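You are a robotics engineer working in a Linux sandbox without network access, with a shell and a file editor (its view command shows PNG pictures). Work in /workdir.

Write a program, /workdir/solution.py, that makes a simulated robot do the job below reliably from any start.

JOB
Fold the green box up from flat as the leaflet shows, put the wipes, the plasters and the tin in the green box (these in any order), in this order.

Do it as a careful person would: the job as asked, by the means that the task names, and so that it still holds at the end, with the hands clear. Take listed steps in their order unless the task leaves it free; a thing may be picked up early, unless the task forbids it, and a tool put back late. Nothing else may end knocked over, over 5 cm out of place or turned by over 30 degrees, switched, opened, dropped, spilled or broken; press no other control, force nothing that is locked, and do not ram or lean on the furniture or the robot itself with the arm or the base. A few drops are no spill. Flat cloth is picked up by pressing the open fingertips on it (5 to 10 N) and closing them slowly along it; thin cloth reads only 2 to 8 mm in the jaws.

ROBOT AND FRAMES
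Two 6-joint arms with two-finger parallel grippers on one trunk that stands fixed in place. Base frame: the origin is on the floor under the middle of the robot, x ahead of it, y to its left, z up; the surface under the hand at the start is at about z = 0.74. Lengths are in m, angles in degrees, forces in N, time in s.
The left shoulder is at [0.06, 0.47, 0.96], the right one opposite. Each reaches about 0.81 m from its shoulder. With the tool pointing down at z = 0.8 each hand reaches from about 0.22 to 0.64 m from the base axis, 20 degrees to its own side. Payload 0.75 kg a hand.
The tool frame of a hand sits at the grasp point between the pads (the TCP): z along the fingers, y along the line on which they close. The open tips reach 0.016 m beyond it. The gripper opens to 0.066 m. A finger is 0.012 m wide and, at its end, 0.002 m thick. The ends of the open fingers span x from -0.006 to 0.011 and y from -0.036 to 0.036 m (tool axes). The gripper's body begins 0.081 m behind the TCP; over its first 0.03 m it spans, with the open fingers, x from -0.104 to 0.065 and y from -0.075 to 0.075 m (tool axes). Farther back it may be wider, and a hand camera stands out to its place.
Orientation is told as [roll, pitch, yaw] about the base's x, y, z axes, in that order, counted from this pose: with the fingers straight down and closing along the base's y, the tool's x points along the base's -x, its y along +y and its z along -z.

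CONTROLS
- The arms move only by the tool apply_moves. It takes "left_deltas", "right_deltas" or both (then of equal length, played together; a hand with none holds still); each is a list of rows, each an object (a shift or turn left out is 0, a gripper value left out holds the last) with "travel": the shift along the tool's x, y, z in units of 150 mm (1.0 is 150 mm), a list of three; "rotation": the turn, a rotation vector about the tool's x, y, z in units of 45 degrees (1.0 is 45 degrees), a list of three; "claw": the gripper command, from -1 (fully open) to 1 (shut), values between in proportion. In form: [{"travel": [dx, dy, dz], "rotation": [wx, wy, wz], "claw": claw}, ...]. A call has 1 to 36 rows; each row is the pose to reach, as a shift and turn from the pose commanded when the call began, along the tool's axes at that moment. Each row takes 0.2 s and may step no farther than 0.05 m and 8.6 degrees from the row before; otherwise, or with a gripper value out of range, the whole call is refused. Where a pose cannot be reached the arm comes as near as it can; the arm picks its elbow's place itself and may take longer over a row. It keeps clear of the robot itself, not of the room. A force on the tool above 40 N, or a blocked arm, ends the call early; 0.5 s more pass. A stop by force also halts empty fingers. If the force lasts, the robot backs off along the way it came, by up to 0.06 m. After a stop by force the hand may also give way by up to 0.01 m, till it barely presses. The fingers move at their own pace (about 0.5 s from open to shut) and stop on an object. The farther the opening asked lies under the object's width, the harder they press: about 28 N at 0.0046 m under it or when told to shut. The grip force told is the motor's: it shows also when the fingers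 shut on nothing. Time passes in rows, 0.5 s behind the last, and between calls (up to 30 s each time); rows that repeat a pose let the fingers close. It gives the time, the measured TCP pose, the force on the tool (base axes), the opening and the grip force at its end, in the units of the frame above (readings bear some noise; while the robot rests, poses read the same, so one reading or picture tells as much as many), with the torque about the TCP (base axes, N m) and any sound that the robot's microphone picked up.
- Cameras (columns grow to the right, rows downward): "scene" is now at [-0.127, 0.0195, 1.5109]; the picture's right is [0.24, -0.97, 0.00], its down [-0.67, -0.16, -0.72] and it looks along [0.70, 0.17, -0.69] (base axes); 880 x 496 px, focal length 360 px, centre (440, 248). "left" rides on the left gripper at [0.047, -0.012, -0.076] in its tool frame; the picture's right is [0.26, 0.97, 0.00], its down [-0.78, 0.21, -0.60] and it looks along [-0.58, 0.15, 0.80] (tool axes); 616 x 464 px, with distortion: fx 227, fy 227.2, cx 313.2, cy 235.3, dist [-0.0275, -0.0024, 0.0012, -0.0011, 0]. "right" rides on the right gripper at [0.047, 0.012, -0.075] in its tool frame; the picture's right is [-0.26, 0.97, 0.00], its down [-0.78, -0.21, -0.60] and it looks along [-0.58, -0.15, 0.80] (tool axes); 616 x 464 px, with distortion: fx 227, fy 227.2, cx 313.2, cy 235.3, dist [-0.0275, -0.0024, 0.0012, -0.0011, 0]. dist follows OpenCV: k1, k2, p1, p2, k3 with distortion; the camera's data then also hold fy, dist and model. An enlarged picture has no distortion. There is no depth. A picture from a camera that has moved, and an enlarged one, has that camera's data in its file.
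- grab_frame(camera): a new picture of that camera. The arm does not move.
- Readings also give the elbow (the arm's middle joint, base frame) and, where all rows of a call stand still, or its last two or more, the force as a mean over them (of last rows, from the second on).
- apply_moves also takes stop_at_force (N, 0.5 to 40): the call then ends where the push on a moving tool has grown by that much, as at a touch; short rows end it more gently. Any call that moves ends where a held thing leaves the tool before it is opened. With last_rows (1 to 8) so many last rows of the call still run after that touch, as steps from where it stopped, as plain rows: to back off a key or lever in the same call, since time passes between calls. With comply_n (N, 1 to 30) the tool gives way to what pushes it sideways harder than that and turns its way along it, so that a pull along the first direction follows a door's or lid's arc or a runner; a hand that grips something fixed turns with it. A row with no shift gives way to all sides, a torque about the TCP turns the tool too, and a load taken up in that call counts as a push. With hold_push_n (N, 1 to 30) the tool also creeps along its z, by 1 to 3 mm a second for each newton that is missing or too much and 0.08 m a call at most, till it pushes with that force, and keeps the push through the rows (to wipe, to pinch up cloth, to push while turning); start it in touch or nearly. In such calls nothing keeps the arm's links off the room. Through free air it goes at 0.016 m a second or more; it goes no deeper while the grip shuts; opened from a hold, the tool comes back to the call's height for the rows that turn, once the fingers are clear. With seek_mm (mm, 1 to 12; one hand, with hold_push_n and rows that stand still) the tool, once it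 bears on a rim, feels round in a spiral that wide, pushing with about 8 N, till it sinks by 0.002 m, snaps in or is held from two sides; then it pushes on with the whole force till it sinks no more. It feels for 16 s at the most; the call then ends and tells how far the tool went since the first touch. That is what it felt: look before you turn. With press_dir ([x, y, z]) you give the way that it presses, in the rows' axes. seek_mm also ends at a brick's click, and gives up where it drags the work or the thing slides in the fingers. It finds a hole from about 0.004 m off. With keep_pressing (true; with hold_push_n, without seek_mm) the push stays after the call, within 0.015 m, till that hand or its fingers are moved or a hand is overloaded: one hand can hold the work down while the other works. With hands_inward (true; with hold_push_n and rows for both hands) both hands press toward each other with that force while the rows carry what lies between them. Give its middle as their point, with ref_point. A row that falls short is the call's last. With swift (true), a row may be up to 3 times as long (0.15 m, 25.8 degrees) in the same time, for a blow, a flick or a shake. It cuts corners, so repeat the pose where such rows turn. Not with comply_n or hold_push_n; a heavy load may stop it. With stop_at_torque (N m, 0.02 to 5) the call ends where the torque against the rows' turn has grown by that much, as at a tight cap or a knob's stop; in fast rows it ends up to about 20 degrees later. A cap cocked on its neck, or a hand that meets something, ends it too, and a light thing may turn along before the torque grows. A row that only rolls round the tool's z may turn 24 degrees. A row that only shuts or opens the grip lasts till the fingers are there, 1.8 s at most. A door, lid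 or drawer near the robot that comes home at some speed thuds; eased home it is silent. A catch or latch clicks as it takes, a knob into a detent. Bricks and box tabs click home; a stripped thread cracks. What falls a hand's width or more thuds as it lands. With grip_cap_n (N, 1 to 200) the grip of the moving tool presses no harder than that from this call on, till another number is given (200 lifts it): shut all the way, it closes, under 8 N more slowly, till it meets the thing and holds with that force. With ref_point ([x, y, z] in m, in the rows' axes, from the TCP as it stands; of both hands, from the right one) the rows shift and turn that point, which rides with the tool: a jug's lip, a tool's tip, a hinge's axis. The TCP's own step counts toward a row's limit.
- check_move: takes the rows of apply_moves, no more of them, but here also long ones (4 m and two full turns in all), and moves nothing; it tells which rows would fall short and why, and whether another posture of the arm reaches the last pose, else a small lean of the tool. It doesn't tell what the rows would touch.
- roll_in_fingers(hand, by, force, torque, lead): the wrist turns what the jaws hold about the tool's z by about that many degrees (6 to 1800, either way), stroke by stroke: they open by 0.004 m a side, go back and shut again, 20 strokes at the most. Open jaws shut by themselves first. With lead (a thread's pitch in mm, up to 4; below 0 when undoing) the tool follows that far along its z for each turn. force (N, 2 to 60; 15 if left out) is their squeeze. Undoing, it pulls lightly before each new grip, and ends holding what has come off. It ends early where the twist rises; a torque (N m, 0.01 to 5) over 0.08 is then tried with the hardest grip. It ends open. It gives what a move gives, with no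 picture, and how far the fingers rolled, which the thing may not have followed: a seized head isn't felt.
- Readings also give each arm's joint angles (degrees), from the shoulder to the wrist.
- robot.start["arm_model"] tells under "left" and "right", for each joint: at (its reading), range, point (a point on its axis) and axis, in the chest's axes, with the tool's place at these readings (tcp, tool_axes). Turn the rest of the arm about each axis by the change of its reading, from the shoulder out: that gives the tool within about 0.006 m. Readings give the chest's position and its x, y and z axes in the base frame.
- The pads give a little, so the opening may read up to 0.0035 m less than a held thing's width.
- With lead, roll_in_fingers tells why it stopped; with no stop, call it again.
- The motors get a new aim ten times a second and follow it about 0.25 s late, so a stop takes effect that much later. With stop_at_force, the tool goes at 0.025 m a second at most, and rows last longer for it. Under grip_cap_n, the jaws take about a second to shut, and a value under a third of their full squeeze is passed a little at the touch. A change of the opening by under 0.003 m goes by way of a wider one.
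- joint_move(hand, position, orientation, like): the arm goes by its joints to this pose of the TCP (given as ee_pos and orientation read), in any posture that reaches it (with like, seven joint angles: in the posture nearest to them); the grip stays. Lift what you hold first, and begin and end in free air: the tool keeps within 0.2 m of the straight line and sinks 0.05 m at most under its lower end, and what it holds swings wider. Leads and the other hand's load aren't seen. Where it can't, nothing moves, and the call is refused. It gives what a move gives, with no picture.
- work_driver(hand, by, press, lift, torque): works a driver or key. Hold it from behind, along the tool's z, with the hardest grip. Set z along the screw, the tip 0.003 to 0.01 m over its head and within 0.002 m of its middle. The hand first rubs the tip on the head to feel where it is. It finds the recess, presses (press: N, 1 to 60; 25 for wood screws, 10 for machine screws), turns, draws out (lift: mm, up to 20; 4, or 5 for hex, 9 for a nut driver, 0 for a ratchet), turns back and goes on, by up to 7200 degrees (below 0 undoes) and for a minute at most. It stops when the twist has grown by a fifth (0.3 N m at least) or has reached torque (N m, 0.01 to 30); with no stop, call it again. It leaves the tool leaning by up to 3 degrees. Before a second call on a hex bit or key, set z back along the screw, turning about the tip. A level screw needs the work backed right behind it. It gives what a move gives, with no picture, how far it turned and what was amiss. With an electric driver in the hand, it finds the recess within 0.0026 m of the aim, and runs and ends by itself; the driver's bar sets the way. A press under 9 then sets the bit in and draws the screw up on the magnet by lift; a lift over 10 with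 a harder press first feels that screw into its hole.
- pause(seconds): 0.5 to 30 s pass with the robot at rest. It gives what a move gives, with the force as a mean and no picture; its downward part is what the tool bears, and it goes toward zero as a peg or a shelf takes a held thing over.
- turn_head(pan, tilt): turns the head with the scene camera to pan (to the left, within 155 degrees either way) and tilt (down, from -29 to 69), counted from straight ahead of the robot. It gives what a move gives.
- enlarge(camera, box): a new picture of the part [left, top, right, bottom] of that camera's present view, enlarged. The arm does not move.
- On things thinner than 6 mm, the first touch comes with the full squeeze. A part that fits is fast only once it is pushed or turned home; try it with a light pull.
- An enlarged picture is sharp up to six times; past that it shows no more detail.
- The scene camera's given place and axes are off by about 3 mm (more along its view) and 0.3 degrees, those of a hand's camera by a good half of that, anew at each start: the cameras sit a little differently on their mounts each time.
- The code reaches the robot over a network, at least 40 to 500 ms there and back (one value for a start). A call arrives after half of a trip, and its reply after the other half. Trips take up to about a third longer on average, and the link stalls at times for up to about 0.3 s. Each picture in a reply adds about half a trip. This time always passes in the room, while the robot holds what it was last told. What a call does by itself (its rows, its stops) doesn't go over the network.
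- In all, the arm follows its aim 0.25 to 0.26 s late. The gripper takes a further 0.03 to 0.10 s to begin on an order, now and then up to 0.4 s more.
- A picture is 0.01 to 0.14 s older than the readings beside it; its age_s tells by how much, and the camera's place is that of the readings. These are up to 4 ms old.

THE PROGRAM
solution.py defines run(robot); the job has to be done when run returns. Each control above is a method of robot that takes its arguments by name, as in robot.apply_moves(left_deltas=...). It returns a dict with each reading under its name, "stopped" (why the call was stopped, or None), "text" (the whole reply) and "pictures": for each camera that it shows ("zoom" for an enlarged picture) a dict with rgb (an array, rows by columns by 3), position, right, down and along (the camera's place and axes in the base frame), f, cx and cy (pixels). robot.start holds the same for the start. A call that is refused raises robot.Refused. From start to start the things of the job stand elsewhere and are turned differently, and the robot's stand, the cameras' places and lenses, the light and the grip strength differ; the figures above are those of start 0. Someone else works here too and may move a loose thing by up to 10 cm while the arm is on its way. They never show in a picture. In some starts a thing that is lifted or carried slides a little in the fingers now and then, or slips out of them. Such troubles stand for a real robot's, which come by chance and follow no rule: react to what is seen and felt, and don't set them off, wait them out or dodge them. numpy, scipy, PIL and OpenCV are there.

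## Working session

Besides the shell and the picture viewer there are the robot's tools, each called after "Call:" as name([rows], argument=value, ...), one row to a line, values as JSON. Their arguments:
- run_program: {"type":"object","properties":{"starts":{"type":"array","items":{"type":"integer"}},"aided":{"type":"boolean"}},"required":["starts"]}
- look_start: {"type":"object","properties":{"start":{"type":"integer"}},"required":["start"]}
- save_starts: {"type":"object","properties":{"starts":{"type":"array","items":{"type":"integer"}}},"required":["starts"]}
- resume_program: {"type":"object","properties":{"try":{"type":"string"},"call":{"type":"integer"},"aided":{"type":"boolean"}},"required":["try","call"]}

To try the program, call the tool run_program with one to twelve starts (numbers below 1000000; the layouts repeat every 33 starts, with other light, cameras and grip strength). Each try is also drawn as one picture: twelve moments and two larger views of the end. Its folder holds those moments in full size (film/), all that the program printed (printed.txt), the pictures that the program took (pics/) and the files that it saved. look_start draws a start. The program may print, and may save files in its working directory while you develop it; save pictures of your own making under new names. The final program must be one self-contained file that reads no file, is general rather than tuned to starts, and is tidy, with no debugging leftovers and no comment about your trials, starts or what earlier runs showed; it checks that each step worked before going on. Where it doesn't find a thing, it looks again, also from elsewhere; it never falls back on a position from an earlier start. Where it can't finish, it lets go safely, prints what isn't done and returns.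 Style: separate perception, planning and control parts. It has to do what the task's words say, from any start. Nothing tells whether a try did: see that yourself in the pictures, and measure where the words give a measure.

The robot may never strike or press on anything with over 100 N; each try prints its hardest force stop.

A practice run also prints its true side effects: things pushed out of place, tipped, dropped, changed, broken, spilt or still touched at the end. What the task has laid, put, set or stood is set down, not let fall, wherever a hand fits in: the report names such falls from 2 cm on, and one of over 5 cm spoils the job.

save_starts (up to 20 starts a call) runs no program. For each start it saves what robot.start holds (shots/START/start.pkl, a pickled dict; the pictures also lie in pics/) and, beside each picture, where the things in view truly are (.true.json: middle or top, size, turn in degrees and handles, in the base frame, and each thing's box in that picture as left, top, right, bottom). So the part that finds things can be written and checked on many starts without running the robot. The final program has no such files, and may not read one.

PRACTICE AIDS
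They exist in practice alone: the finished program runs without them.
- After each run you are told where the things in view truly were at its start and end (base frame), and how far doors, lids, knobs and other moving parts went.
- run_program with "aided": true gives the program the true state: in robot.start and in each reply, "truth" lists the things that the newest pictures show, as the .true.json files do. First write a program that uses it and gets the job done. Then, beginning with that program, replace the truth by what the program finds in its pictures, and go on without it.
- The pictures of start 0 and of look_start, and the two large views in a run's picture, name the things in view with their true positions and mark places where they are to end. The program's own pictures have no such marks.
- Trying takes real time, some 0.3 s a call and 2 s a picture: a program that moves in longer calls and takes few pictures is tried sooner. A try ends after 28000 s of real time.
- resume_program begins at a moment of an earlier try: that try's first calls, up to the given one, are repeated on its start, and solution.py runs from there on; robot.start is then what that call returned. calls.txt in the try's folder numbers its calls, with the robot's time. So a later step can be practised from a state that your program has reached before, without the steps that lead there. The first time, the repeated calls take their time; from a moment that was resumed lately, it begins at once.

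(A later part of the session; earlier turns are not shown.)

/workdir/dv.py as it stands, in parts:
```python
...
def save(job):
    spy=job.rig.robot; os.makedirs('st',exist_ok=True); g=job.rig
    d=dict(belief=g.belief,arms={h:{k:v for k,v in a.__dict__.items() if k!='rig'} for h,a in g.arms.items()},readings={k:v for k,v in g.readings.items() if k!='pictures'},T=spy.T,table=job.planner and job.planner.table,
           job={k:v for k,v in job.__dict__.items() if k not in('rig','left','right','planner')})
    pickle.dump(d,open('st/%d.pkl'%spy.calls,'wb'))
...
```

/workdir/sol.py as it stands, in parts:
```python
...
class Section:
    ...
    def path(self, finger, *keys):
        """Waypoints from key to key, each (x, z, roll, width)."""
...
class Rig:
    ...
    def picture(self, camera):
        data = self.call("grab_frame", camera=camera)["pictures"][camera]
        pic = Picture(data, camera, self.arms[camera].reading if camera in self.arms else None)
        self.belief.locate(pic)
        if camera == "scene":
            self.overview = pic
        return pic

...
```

```bash
cd /workdir && sed -n 128,256p src/g_ctl.py; sed -n 505,560p src/g_ctl.py; grep -n -A14 "^def lies_in\|^def free_slot\|^def releases\|^class Grasp\|^class Packing" src/e_plan.py; grep -n "^SLOTS\|^PITCHES\|^CARRY_Z\|^TRAVEL_Z" -A3 src/e_plan.py
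```

```text
            self.wanted, self.pressing = posture(self.hand, *self.aim)[0], 0

    def follow(self, way, step=0.025, loaded=False, press=0, **options):
        """Goes along straight pieces, with the jaws whichever way round is nearer.

        loaded: the hand touches something; press: it pushes straight down with this force all the way.
        """
        rows, (p0, R0) = [], self.goal
        for p, R, *opening in way:
            R = R if R[:, 1] @ R0[:, 1] > 0 else R @ HALF_TURN
            w = rotvec(R0.T @ R)
            count = int(max(1, np.ceil(np.linalg.norm(p - p0) / step), np.ceil(np.linalg.norm(w) / 6)))
            rows += [(self.joints(p0 + (p - p0) * t, R0 @ turn(w * t)), opening[0] if opening else None)
                     for t in np.arange(1, count + 1) / count]
            p0, R0 = p, R
        self.play(rows, loaded or press > 0, press, options)

    def go(self, *waypoint, **options):
        self.follow([waypoint], **options)

    def rise(self, height, **options):
        p, R = self.goal
        self.go(p + Z * height, R, **options)

    def back_off(self, distance, **options):
        self.go(*above(self.goal, distance), **options)

    def swing_path(self, p, R, floor):
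        """Joint angles on the way to a pose: all joints turn evenly, but the fingertips stay above the floor."""
        last, path = self.joints(p, R), []
        for q in np.linspace(self.wanted, last, 2 + int(np.abs(last - self.wanted).max() / 2))[1:]:
            place, axes = self.true_pose((*chain(self.hand, q)[:2], q))
            path.append(self.joints(place + Z * (floor - place[2]), axes) if place[2] < floor - MM else q)
        return path

    def swing(self, path, opening=None, step=0.035, loaded=False):
        rows, (p0, R0) = [], chain(self.hand, self.wanted)[:2]
        for q, following in zip(path, path[1:]):
            p, R = chain(self.hand, following)[:2]
            if np.linalg.norm(p - p0) > step or np.linalg.norm(rotvec(R0.T @ R)) > 7:
                rows.append((q, opening))
                p0, R0 = chain(self.hand, q)[:2]
        self.play(rows + [(path[-1], opening)], loaded, 0, {})

    def settle(self):
        for _ in range(2):
            if np.linalg.norm(self.pose[0] - self.goal[0]) > MM:
                self.go(*self.goal)

    def bear(self, force, sideways=True):
        """Presses straight down where the hand stands, and trims the push by what the motors feel."""
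        if force != self.pressing:
            self.go(*self.goal, press=force)
        for _ in range(3):
            excess = self.told("wrist_force") - self.idle_force - Z * force
            excess[:2] *= sideways
            if np.linalg.norm(excess[:2]) > 3 or excess[2] < -2.5 or min(excess[2], -self.trim[2]) > 5:
                self.trim = np.clip(self.trim + excess * [0.5, 0.5, 0.8], -16, [16, 16, 0])
                self.go(*self.goal, press=force)

    def play(self, rows, loaded, press, options):
        last = self.wanted if press else posture(self.hand, *self.reading[:2])[0]
        before, aims = posture(self.hand, *self.aim)[0], []
        if np.abs(np.diff([self.wanted] + [q for q, _ in rows], axis=0)).max() > 90:
            raise OutOfReach("the wrist would have to wind round")
        self.trim = self.trim * (press > 0)
        rising = np.arange(self.pressing + 7, press + 7, 7).clip(max=press)
        for force, q, opening in [(force, last, None) for force in rising] + [(press, *row) for row in rows]:
            effort = (self.trim - Z * force) @ self.sag.loads(q)[2][:3] * MM / RAD
            self.push, last = np.clip(self.push + (q - last) / 0.1, -1, 1), q
            if force:
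                self.push = np.where(np.abs(effort) > 0.1 * force, np.sign(effort), self.push)
            if opening is not None and (abs(opening - self.opening) > 0.0031 or opening in (0, FULL_OPEN)):
                self.opening = opening
            aim = self.sag.aim(q, self.push) + COMPLIANCE * effort
            aims += [(between, self.opening) for between in short_steps(self.hand, before, aim)]
            before, self.pressing = aim, force
        for _ in range(len(aims) // 36 + 10):
            aims = aims and self.send(aims[:36], options) + aims[36:]
        if aims:
            self.rest_here()
            raise Interrupted("the motion is stopped again and again")
        self.wanted = last
        if not loaded:
            if not self.sag.learn(aim, *self.reading[:2]) and self.command(*self.aim):
                self.sag.learn(aim, *self.reading[:2], 40 if self.pose[0][2] > CARRY_Z else 15)
            self.idle_force = np.array(self.told("wrist_force"))

    def send(self, aims, options):
        """Plays up to 36 aims; returns those that are left where card has slid out of the jaws on the way."""
        (p0, R0), rows, before = self.aim, [], posture(self.hand, *self.aim)[0]
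        for q, opening in aims:
            p, R = chain(self.hand, q)[:2]
            rows.append({"travel": list(R0.T @ (p - p0) / 0.15), "rotation": list(rotvec(R0.T @ R) / 45),
                         "claw": claw(opening)})
            self.sag.advance(before, q)
            before = q
        reply = self.rig.call("apply_moves", **{self.hand + "_deltas": rows}, **options)
        self.aim = p, R
        if reply["stopped"]:
            row = re.search(r"row (\d+).*left the tool", reply["stopped"])
            if not row or self.load and not self.holding:
                for arm in (self, self.partner):
                    arm.rest_here()
                raise Interrupted(reply["stopped"])
            self.partner.hold_on()
            self.aim = self.reading[:2]
            (q, opening), *later = aims[min(int(row.group(1)), len(aims)) - 1:]
            return [(between, opening) for between in short_steps(self.hand, posture(self.hand, *self.aim)[0], q)] + later
        if any("reach" in key for key in reply):
            self.take_over()
            raise OutOfReach("a pose was not reached")
        return []

    def grip(self, opening, force=200):
        """Opens or shuts the jaws with the arm at rest; returns their width."""
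        self.opening = opening
        if self.rig.call("apply_moves", **{self.hand + "_deltas": [{"claw": claw(opening)}]}, grip_cap_n=force)["stopped"]:
            self.aim = self.reading[:2]
            self.partner.hold_on()
        return self.width

    def hold_on(self):
        """A stop leaves both hands aiming where they stand; this takes up a press again."""
        self.aim = self.reading[:2]
        if self.pressing:
            self.go(*self.goal, press=self.pressing)


    arm.settle()
    arm.go(*end_pose(box, end, 20))
    seat_tabs(arm, box, end, arm.rig.clicks + 2)


def pick_up(arm, thing, grasp):
    """Comes down round one of the goods, shuts the jaws on it and lifts it over the box's rim."""
    pose = grasp.pose(thing)
    arm.go(*grasp.hover(thing, thing.top + grasp.dip + 0.008))
    arm.settle()
    arm.go(*pose, step=0.01)
    arm.grip(0, GOODS_GRIP)
    arm.load, arm.origin = thing, pose
    if not arm.holding:
        raise Interrupted(f"{thing.name}: not between the fingers")
    arm.follow([at_height(pose, pose[0][2] + 0.012), grasp.hover(thing, CARRY_Z)], step=0.012)


def set_down(arm, pose):
    """Lowers the load till it stands, opens the jaws just enough and rises."""
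    arm.go(*at_height(pose, CARRY_Z))
    arm.settle()
    arm.go(pose[0] + Z * 0.03, pose[1], step=0.012)
    arm.settle()
    arm.follow([(pose[0] + Z * 0.006, pose[1]), (pose[0] - Z * 0.002, pose[1])], loaded=True, step=0.008)
    if not arm.holding:
        raise Interrupted(f"{arm.load.name}: slipped out")
    arm.grip(arm.load.size[1] + RELEASE)
    arm.load = None
    arm.follow([(pose[0] + Z * 0.025, pose[1]), at_height(pose, TRAVEL_Z)], step=0.012)


FOLDS = {"pinch": pinch_wall, "raise": raise_wall, "bend": bend_wall, "ear": fold_ear, "tip": tip_box, "press": press_end}
288:class Grasp:
289-    """A hold across a thing: the hand's spin about the upright, its lean along and across the jaws, its opening."""
290-
291-    def __init__(self, thing, spin=0, pitch=0, roll=0, play=RELEASE):
292-        self.spin, self.pitch, self.roll, self.opening = spin, pitch, roll, min(thing.size[1] + play, FULL_OPEN)
293-        self.dip = self.opening / 2 * abs(np.sin(roll * RAD))
294-        self.height = max(TIP_HEIGHT, 0.003 + self.dip)
295-        self.play = (self.opening * np.cos(roll * RAD) - thing.size[1]) / 2
296-        self.fits = self.height + self.dip < thing.size[2] - 0.0055 and self.play > 0.0029 + self.dip / 8
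297-
298-    def pose(self, thing):
299-        R = rot(Z, thing.yaw + self.spin) @ R_DOWN @ rot(X, self.roll) @ rot(Y, self.pitch)
300-        depth = (thing.size[2] - self.height) / 2
301-        return np.r_[thing.p[:2], thing.top - depth] + R[:, 2] * depth / -R[2, 2], R
302-
--
311:def free_slot(thing, packed):
312-    """The thing in the box at the origin, as near to its slot as leaves room for it and for the fingers."""
313-    x, y, yaw = SLOTS[thing.name]
314-    places = np.stack(np.meshgrid(np.arange(-64, 65, 2), np.arange(-36, 37, 3), [0]), -1).reshape(-1, 3) * MM
315-    away, found = np.linalg.norm(places - np.array([x, y, 0]) * MM, axis=1), []
316-    for quarter in (0, 1):
317-        middle = thing.placed(Z * (FLOOR_Z + (CARD + thing.size[2]) / 2), rot(Z, yaw + 90 * quarter))
318-        filling = middle.p + (middle.edges()[::3] - middle.p) / 2
319-        P = places[:, None] + np.r_[middle.edges()[::2], filling, Grasp(thing).points(middle)[:42]]
320-        room = np.min([Box(np.zeros(15)).room_inside(P)] + [body.distance(P) for body in packed], 0).min(1)
321-        rating = np.minimum(room, 0.003) - 0.03 * away - 0.002 * quarter
322-        found.append((rating.max(), middle.placed(middle.p + places[rating.argmax()], middle.R)))
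323-    return max(found, key=lambda option: option[0])[1]
324-
325-
--
333:def lies_in(box, thing):
334-    """Whether the thing lies on the floor of the box."""
335-    return box.room_inside(thing.p) > 0.014 and thing.bottom < FLOOR_Z + 0.012 and thing.tilt < 15
336-
337-
338:def releases(slot, pitch):
339-    """The holds with this lean by which a thing can be set into its slot without the hand meeting a wall."""
340-    holds = [Grasp(slot, spin, pitch) for spin in (0, 180)]
341-    return [hold for hold in holds if Box(np.zeros(15)).distance(hold.points(slot)).min() > -0.002]
342-
343-
344-def pull_ways(thing, shift):
345-    """Ways to draw a thing along under both fingertips."""
346-    top = np.r_[thing.p[:2], thing.top]
347-    turns = [Grasp(thing, spin, pitch).pose(thing)[1] for pitch in PITCHES for spin in (90, 270)]
348-    return [Way(hand, [(top, R), (top, R), (top + shift, R)]) for R in turns for hand in SHOULDER]
349-
350-
351:class Packing:
352-    """Putting one of the goods into its slot by one of the given grasps; a step like the folds."""
353-
354-    def __init__(self, thing, grasps, slot):
355-        self.thing, self.grasps, self.slot, self.name, self.result = thing, grasps, slot, f"pack the {thing.name}", {}
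356-
357-    def ways(self, box):
358-        return [[Way(hand, [release.pose(self.slot)] * 2, grasp=grasp, release=release)
359-                 for hand, grasp in self.grasps for release in releases(self.slot, grasp.pitch)]]
360-
361-
362-HAND_PARTS = np.array([(-93, 0, -131, 42), (57, -12, -99, 22), (0, 40, -86, 55), (0, -40, -86, 55), (0, 0, -169, 61),
363-                       (0, 36, -16, 30), (0, -36, -16, 30)]) * MM
364-WRIST_PARTS, FINGER_PARTS, LINK_RADIUS = HAND_PARTS[4:5], HAND_PARTS[5:], 0.04
365-MIDDLE, PULL = np.array([0.42, 0.0, 0.0]), 0.035
7:TRAVEL_Z = TABLE_Z + 0.115
8-INNER, BETWEEN = -1, 0
9-WALL_BEND, EAR_BEND, TIPPING = 155, 155, 100
10-PUSH_OVER = ((-6, 86, -10, 66), (-32, 76, -18, 66), (-38, 69, -26, 66), (-38, 68, -28, 46))
--
273:SLOTS = {"tin": (58, -12, 0), "plasters": (5, 15, 90), "wipes": (-47, 0, 90)}
274-TIP_HEIGHT, BODY = 0.011, 0.097
275:PITCHES, ROLLS = (0, 12, -12, 24, -24, 34, -34, 42, -42), (0, 9, -9, 15, -15, 19, -19)
276-PLAYS, RELEASE = (0.018, 0.011, 0.007), 0.006
277-
278-
```

```bash
cd /workdir && python3 - <<'E'
from PIL import Image, ImageDraw
import glob,os
def sheet(run,lo,hi,out,cols=4,w=400):
    fs=[f for f in sorted(glob.glob(f'runs/{run}/pics/*.png')) if lo<=int(os.path.basename(f).split('_')[0])<=hi and 'scene' not in f]
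    h=int(w*0.75)
    S=Image.new('RGB',(cols*w,h*((len(fs)+cols-1)//cols)))
    for i,f in enumerate(fs):
        im=Image.open(f).convert('RGB'); im.thumbnail((w,h)); ImageDraw.Draw(im).text((3,3),os.path.basename(f),fill=(255,0,255))
        S.paste(im,(i%cols*w,i//cols*h))
    S.save(out); print([os.path.basename(f) for f in fs])
sheet('103_start3054',614,669,'v/a3054.png',cols=5,w=360)
E
ls runs/103_start3041/pics | grep png | tail -150 | tr '\n' ' '; sed -n '480,620p' runs/103_start3041/calls.txt | tr '\n' ';' | sed 's/apply_moves/m/g;s/grab_frame/G/g;s/enlarge/Z/g'
```

```text
['614_zoom.png', '615_left.png', '617_zoom.png', '622_right.png', '624_right.png', '632_zoom.png', '633_right.png', '634_right.png', '644_zoom.png', '645_right.png', '652_zoom.png', '654_left.png', '655_right.png', '656_zoom.png', '658_zoom.png', '659_zoom.png', '662_zoom.png', '664_zoom.png', '666_zoom.png', '668_zoom.png', '669_zoom.png']
514_zoom.png 516_zoom.png 517_left.png 526_zoom.png 527_left.png 528_scene.png 529_zoom.png 532_left.png 534_left.png 541_zoom.png 542_left.png 543_left.png 550_zoom.png 551_left.png 552_left.png 553_scene.png 554_zoom.png 557_left.png 559_left.png 567_zoom.png 568_left.png 569_left.png 578_zoom.png 579_left.png 580_left.png 581_zoom.png 582_scene.png 583_zoom.png 587_scene.png 588_zoom.png 591_left.png 593_left.png 601_zoom.png 602_left.png 603_left.png 611_zoom.png 612_left.png 613_left.png 614_zoom.png 615_scene.png 616_zoom.png 619_left.png 621_left.png 628_zoom.png 629_left.png 630_left.png 636_zoom.png 637_left.png 638_left.png 639_zoom.png 640_scene.png 641_zoom.png 644_left.png 646_left.png 652_zoom.png 653_left.png 654_left.png 660_zoom.png 661_left.png 662_left.png 663_zoom.png 664_scene.png 665_zoom.png 668_left.png 670_left.png 676_zoom.png 677_left.png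 678_left.png 686_zoom.png 687_left.png 688_left.png 689_zoom.png 690_scene.png 691_zoom.png 694_left.png 696_left.png 703_zoom.png 704_left.png 705_left.png 713_zoom.png 714_left.png 715_left.png 716_zoom.png 717_scene.png 718_zoom.png 721_left.png 723_left.png 730_zoom.png 731_left.png 732_left.png 742_zoom.png 743_left.png 744_left.png 745_zoom.png 746_scene.png 747_zoom.png 750_left.png 752_left.png 753_zoom.png 755_scene.png 756_zoom.png 759_left.png 761_left.png 769_zoom.png 770_left.png 771_left.png 778_zoom.png 779_left.png 780_left.png 781_zoom.png 782_scene.png 783_zoom.png 786_left.png 788_left.png 796_zoom.png 797_left.png 798_left.png 806_zoom.png 807_left.png 808_left.png 809_zoom.png 810_scene.png 811_zoom.png 812_zoom.png 817_right.png 819_right.png 827_zoom.png 828_right.png 829_right.png 837_zoom.png 838_right.png 839_right.png 842_zoom.png 843_scene.png 844_zoom.png 845_scene.png 846_zoom.png 847_scene.png 848_zoom.png 849_zoom.png 850_zoom.png 851_zoom.png 852_scene.png 853_zoom.png 854_scene.png 855_zoom.png 856_scene.png 857_zoom.png 858_zoom.png 859_zoom.png 480 668.4 s m;481 668.5 s Z;482 668.6 s G;483 668.9 s G;484 669.0 s Z;485 671.3 s m;486 672.1 s m;487 672.2 s G;488 673.4 s m;489 673.5 s G;490 674.4 s m;491 675.2 s m;492 676.4 s m;493 678.0 s m;494 680.0 s m;495 687.4 s m;496 687.5 s Z;497 687.6 s G;498 687.9 s G;499 688.7 s m;500 689.5 s m;501 691.1 s m;502 692.8 s m;503 693.8 s m;504 696.4 s m;505 696.5 s Z;506 696.6 s G;507 696.8 s G;508 696.9 s G;509 697.1 s Z;510 703.6 s m;511 704.5 s m;512 704.6 s G;513 705.9 s m;514 706.0 s G;515 706.8 s m;516 707.6 s m;517 708.5 s m;518 709.7 s m;519 711.3 s m;520 713.5 s m;521 718.3 s m;522 718.4 s Z;523 718.5 s G;524 718.8 s G;525 719.6 s m;526 720.4 s m;527 722.0 s m;528 722.8 s m;529 723.6 s m;530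 725.2 s m;531 726.2 s m;532 728.8 s m;533 728.8 s Z;534 729.0 s G;535 729.2 s G;536 729.3 s Z;537 729.5 s G;538 729.6 s Z;539 736.3 s m;540 737.1 s joint_move;541 738.4 s turn_head;542 738.5 s G;543 738.6 s Z;544 743.3 s m;545 744.1 s m;546 744.1 s G;547 745.4 s m;548 745.5 s G;549 746.3 s m;550 747.1 s m;551 747.9 s m;552 749.1 s m;553 750.6 s m;554 752.6 s m;555 759.3 s m;556 759.4 s Z;557 759.5 s G;558 759.7 s G;559 760.5 s m;560 762.1 s m;561 762.9 s m;562 763.7 s m;563 765.5 s m;564 766.5 s m;565 769.1 s m;566 769.1 s Z;567 769.3 s G;568 769.5 s G;569 769.6 s Z;570 769.8 s G;571 769.9 s Z;572 776.9 s m;573 777.7 s m;574 777.8 s G;575 779.0 s m;576 779.1 s G;577 780.0 s m;578 780.8 s m;579 782.0 s m;580 783.2 s m;581 785.2 s m;582 791.8 s m;583 791.9 s Z;584 792.0 s G;585 792.2 s G;586 793.0 s m;587 794.6 s m;588 796.4 s m;589 797.4 s m;590 800.0 s m;591 800.1 s Z;592 800.2 s G;593 800.4 s G;594 800.5 s Z;595 800.7 s G;596 800.8 s Z;597 807.8 s m;598 808.6 s m;599 808.7 s G;600 809.9 s m;601 810.0 s G;602 810.9 s m;603 812.1 s m;604 813.8 s m;605 816.0 s m;606 822.7 s m;607 822.8 s Z;608 822.9 s G;609 823.1 s G;610 824.0 s m;611 825.6 s m;612 827.4 s m;613 828.5 s m;614 831.2 s m;615 831.2 s Z;616 831.4 s G;617 831.5 s G;618 831.7 s Z;619 831.8 s G;620 831.9 s Z;
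```

View /workdir/v/a3054.png

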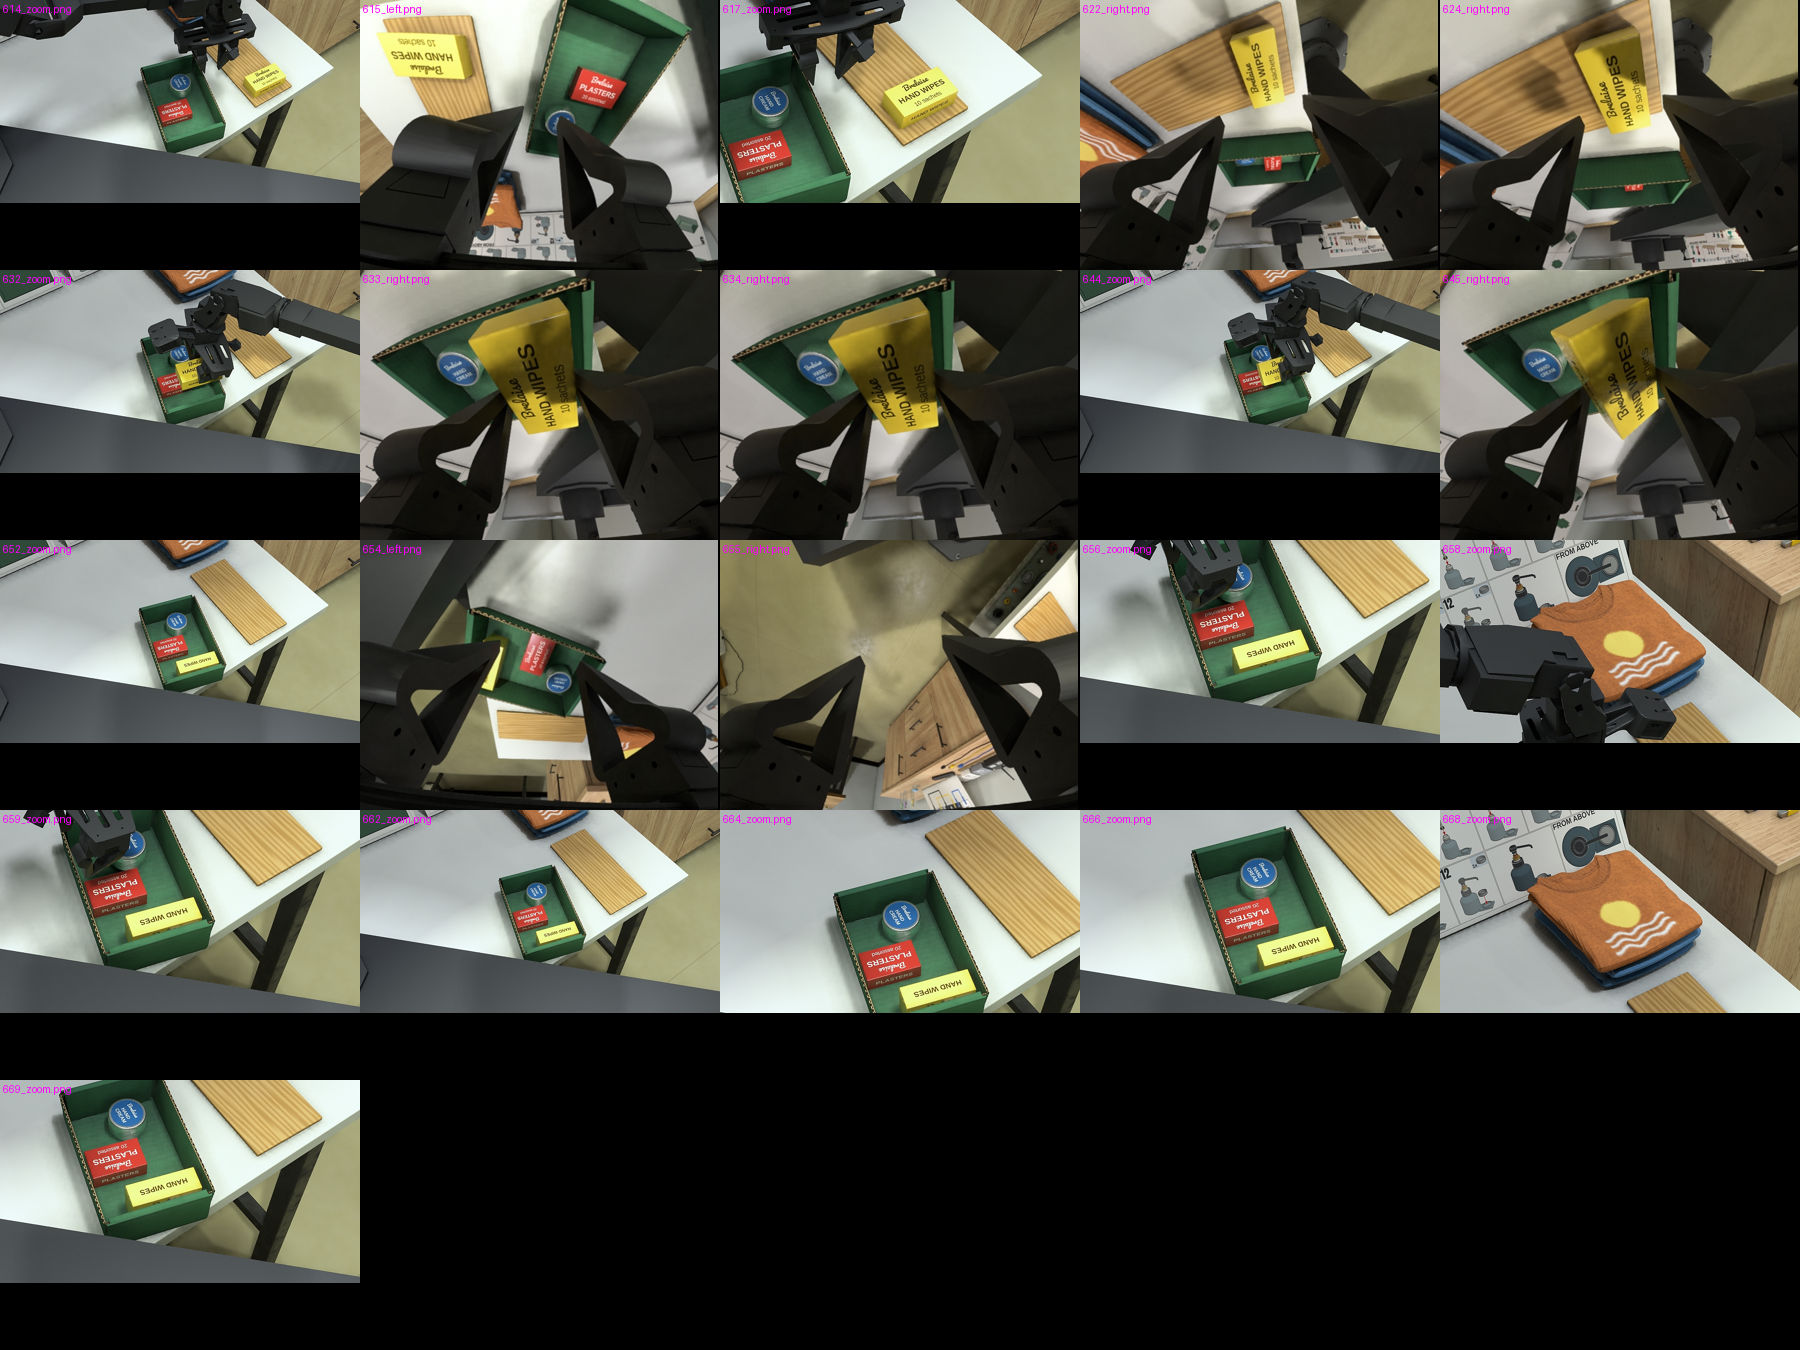

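```bash
cd /workdir && python3 - <<'E'
from PIL import Image, ImageDraw
import glob,os
def sheet(fs,out,cols=3,w=600):
    h=int(w*0.75)
    S=Image.new('RGB',(cols*w,h*((len(fs)+cols-1)//cols)))
    for i,f in enumerate(fs):
        im=Image.open(f).convert('RGB'); k=min(w/im.width,h/im.height); im=im.resize((int(im.width*k),int(im.height*k))); ImageDraw.Draw(im).text((3,3),os.path.basename(f),fill=(255,0,255))
        S.paste(im,(i%cols*w,i//cols*h))
    S.save(out)
a='runs/103_start3054/pics/'; b='runs/103_start3041/pics/'
sheet([a+'632_zoom.png',a+'644_zoom.png',a+'645_right.png',b+'579_left.png',b+'583_zoom.png',b+'588_zoom.png',b+'612_left.png',b+'616_zoom.png',b+'859_zoom.png'],'v/b.png')
E
sed -n 268,333p src/e_plan.py; sed -n 84,88p src/g_ctl.py; grep -n -A12 "^def has_colour_of" src/b_see.py; cat t17.py | head -40
```

```text
    for end in sorted(ends, key=lambda name: -SIGN[name] * away):
        groups.append([Step("tuck", end, dict(locked_angles(end), F=86, B=86))])
    return [group for group in groups if group]


SLOTS = {"tin": (58, -12, 0), "plasters": (5, 15, 90), "wipes": (-47, 0, 90)}
TIP_HEIGHT, BODY = 0.011, 0.097
PITCHES, ROLLS = (0, 12, -12, 24, -24, 34, -34, 42, -42), (0, 9, -9, 15, -15, 19, -19)
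PLAYS, RELEASE = (0.018, 0.011, 0.007), 0.006


def gripper_points(opening):
    """Points on the backs of the fingers and round the gripper's body, in tool axes from the fingertips."""
    fingers = [(sx * (0.008 + 0.1 * up), sy * (opening / 2 + 0.002 + 0.25 * up), -up)
               for up in np.linspace(0, BODY, 13) for sx in (-1, 0, 1) for sy in (-1, 1)]
    underside = [(x, -BODY) for x in np.linspace(-0.108, 0.061, 20)]
    flanks = [(x, -BODY - up) for x in (-0.108, 0.061) for up in np.linspace(0.01, 0.09, 9)]
    return np.array(fingers + [(x, y, z) for x, z in underside + flanks for y in (-0.035, 0, 0.035)])


class Grasp:
    """A hold across a thing: the hand's spin about the upright, its lean along and across the jaws, its opening."""

    def __init__(self, thing, spin=0, pitch=0, roll=0, play=RELEASE):
        self.spin, self.pitch, self.roll, self.opening = spin, pitch, roll, min(thing.size[1] + play, FULL_OPEN)
        self.dip = self.opening / 2 * abs(np.sin(roll * RAD))
        self.height = max(TIP_HEIGHT, 0.003 + self.dip)
        self.play = (self.opening * np.cos(roll * RAD) - thing.size[1]) / 2
        self.fits = self.height + self.dip < thing.size[2] - 0.0055 and self.play > 0.0029 + self.dip / 8

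    def pose(self, thing):
        R = rot(Z, thing.yaw + self.spin) @ R_DOWN @ rot(X, self.roll) @ rot(Y, self.pitch)
        depth = (thing.size[2] - self.height) / 2
        return np.r_[thing.p[:2], thing.top - depth] + R[:, 2] * depth / -R[2, 2], R

    def hover(self, thing, z):
        return at_height(self.pose(thing), z, 0.4)

    def points(self, thing):
        p, R = self.pose(thing)
        return p + gripper_points(self.opening) @ R.T


def free_slot(thing, packed):
    """The thing in the box at the origin, as near to its slot as leaves room for it and for the fingers."""
    x, y, yaw = SLOTS[thing.name]
    places = np.stack(np.meshgrid(np.arange(-64, 65, 2), np.arange(-36, 37, 3), [0]), -1).reshape(-1, 3) * MM
    away, found = np.linalg.norm(places - np.array([x, y, 0]) * MM, axis=1), []
    for quarter in (0, 1):
        middle = thing.placed(Z * (FLOOR_Z + (CARD + thing.size[2]) / 2), rot(Z, yaw + 90 * quarter))
        filling = middle.p + (middle.edges()[::3] - middle.p) / 2
        P = places[:, None] + np.r_[middle.edges()[::2], filling, Grasp(thing).points(middle)[:42]]
        room = np.min([Box(np.zeros(15)).room_inside(P)] + [body.distance(P) for body in packed], 0).min(1)
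        rating = np.minimum(room, 0.003) - 0.03 * away - 0.002 * quarter
        found.append((rating.max(), middle.placed(middle.p + places[rating.argmax()], middle.R)))
    return max(found, key=lambda option: option[0])[1]


ORIGIN = np.zeros(3), np.eye(3)


def frame_of(box):
    return box.p * [1, 1, 0], box.R


def lies_in(box, thing):

    @property
    def holding(self):
        return self.load is not None and abs(self.width - self.load.size[1]) < 0.008

58:def has_colour_of(name, colour, shaded=False):
59-    """Yellow, red or blue; shaded takes in the paler and browner tints of a packet's glare and sides."""
60-    r, g, b = np.moveaxis(colour, -1, 0) + 0.02
61-    if name == "wipes":
62-        glare = shaded & (g - b > 0.15 * r) & (g > 0.95 * r) & (r > 0.85)
63-        return (g < 1.1 * r) & ((g - b > 0.39 * r) & (g > 0.72 * r) | glare)
64-    if name == "plasters":
65-        return (g < 0.62 * r) & (shaded | (g - b < 0.17 * r))
66-    return (b > 1.3 * r) & (b > g)
67-
68-
69-def is_goods(colour):
70-    return np.any([has_colour_of(name, colour) for name in GOODS], 0)
from t9 import *
import glob,re
def fk(hand,q):
    s=SENSE[hand]; sh=q.shape[:-1]; q=q.reshape(-1,6)
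    up=Rotation.from_euler('ZY',np.c_[s*q[:,0],q[:,1]],degrees=True); fo=Rotation.from_euler('ZY',np.c_[s*q[:,0],q[:,1]+q[:,2]-90],degrees=True)
    R=(fo*Rotation.from_euler('XYX',q[:,3:]*[s,1,s],degrees=True)).as_matrix()@FLANGE_TO_TOOL
    w=SHOULDER[hand]+up.apply(UPPER_ARM)+fo.apply(FOREARM*X)
    return (w+HAND*R[:,:,2]).reshape(*sh,3),R.reshape(*sh,3,3)
def body(P):
    x, y, z = np.moveaxis(P, -1, 0)
    deck = gap(x - DECK_CORE, np.abs(z - 0.796) - 0.026)
    off_axis = np.hypot(x - 0.06, np.abs(y) - 0.47)
    posts = np.minimum(gap(off_axis - 0.092, np.abs(z - 0.852) - 0.032), gap(off_axis - 0.03, np.abs(z - 0.95) - 0.07))
    return np.minimum(deck,posts)
rows=[]
for f in sorted(glob.glob('runs/09[479]*/log.txt')):
    L=open(f).read().splitlines(); run=f.split('/')[1]
    heads=[i for i,l in enumerate(L) if re.match(r'\d+ t\d+ ',l)]
    for a,b in zip(heads,heads[1:]+[len(L)]):
        call,_,kind,part=L[a].split()[:4]
        if kind not in('pinch','raise','bend','ear','tip'): continue
        bad=[l for l in L[a:b] if "robot's body" in l]
        job,d=load(run,call); P=job.planner; box=job.box
        ways,m=P.best_ways(Step(kind,part,{}),box); way=ways[0]
        p,t=at_spots(box.state[None,:3],way.points); R=(t[:,None]@way.axes)[0]; p=p[0]
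        q=job.rig.belief.as_read('left',p-R@TIP,R)[0]; p2,R2=fk('left',q); p2=p2+R2@TIP
        r=[(body(pp[:,None]+HAND_PARTS[:,:3]@np.swapaxes(RR,-1,-2))-HAND_PARTS[:,3]) for pp,RR in((p,R),(p2,R2))]
        rows.append((r[1].min()*1e3,r[0].min()*1e3,m*1e3,run,call,kind,part,np.unravel_index(r[1].argmin(),r[1].shape),bad[0][-60:] if bad else ''))
rows.sort()
for k,r in enumerate(rows):
    if k<32 or r[-1]: print(k,'read %.0f true %.0f m %.0f'%r[:3],r[3][4:],*r[4:7],*map(int,r[7]),r[8])
print(len(rows))
```

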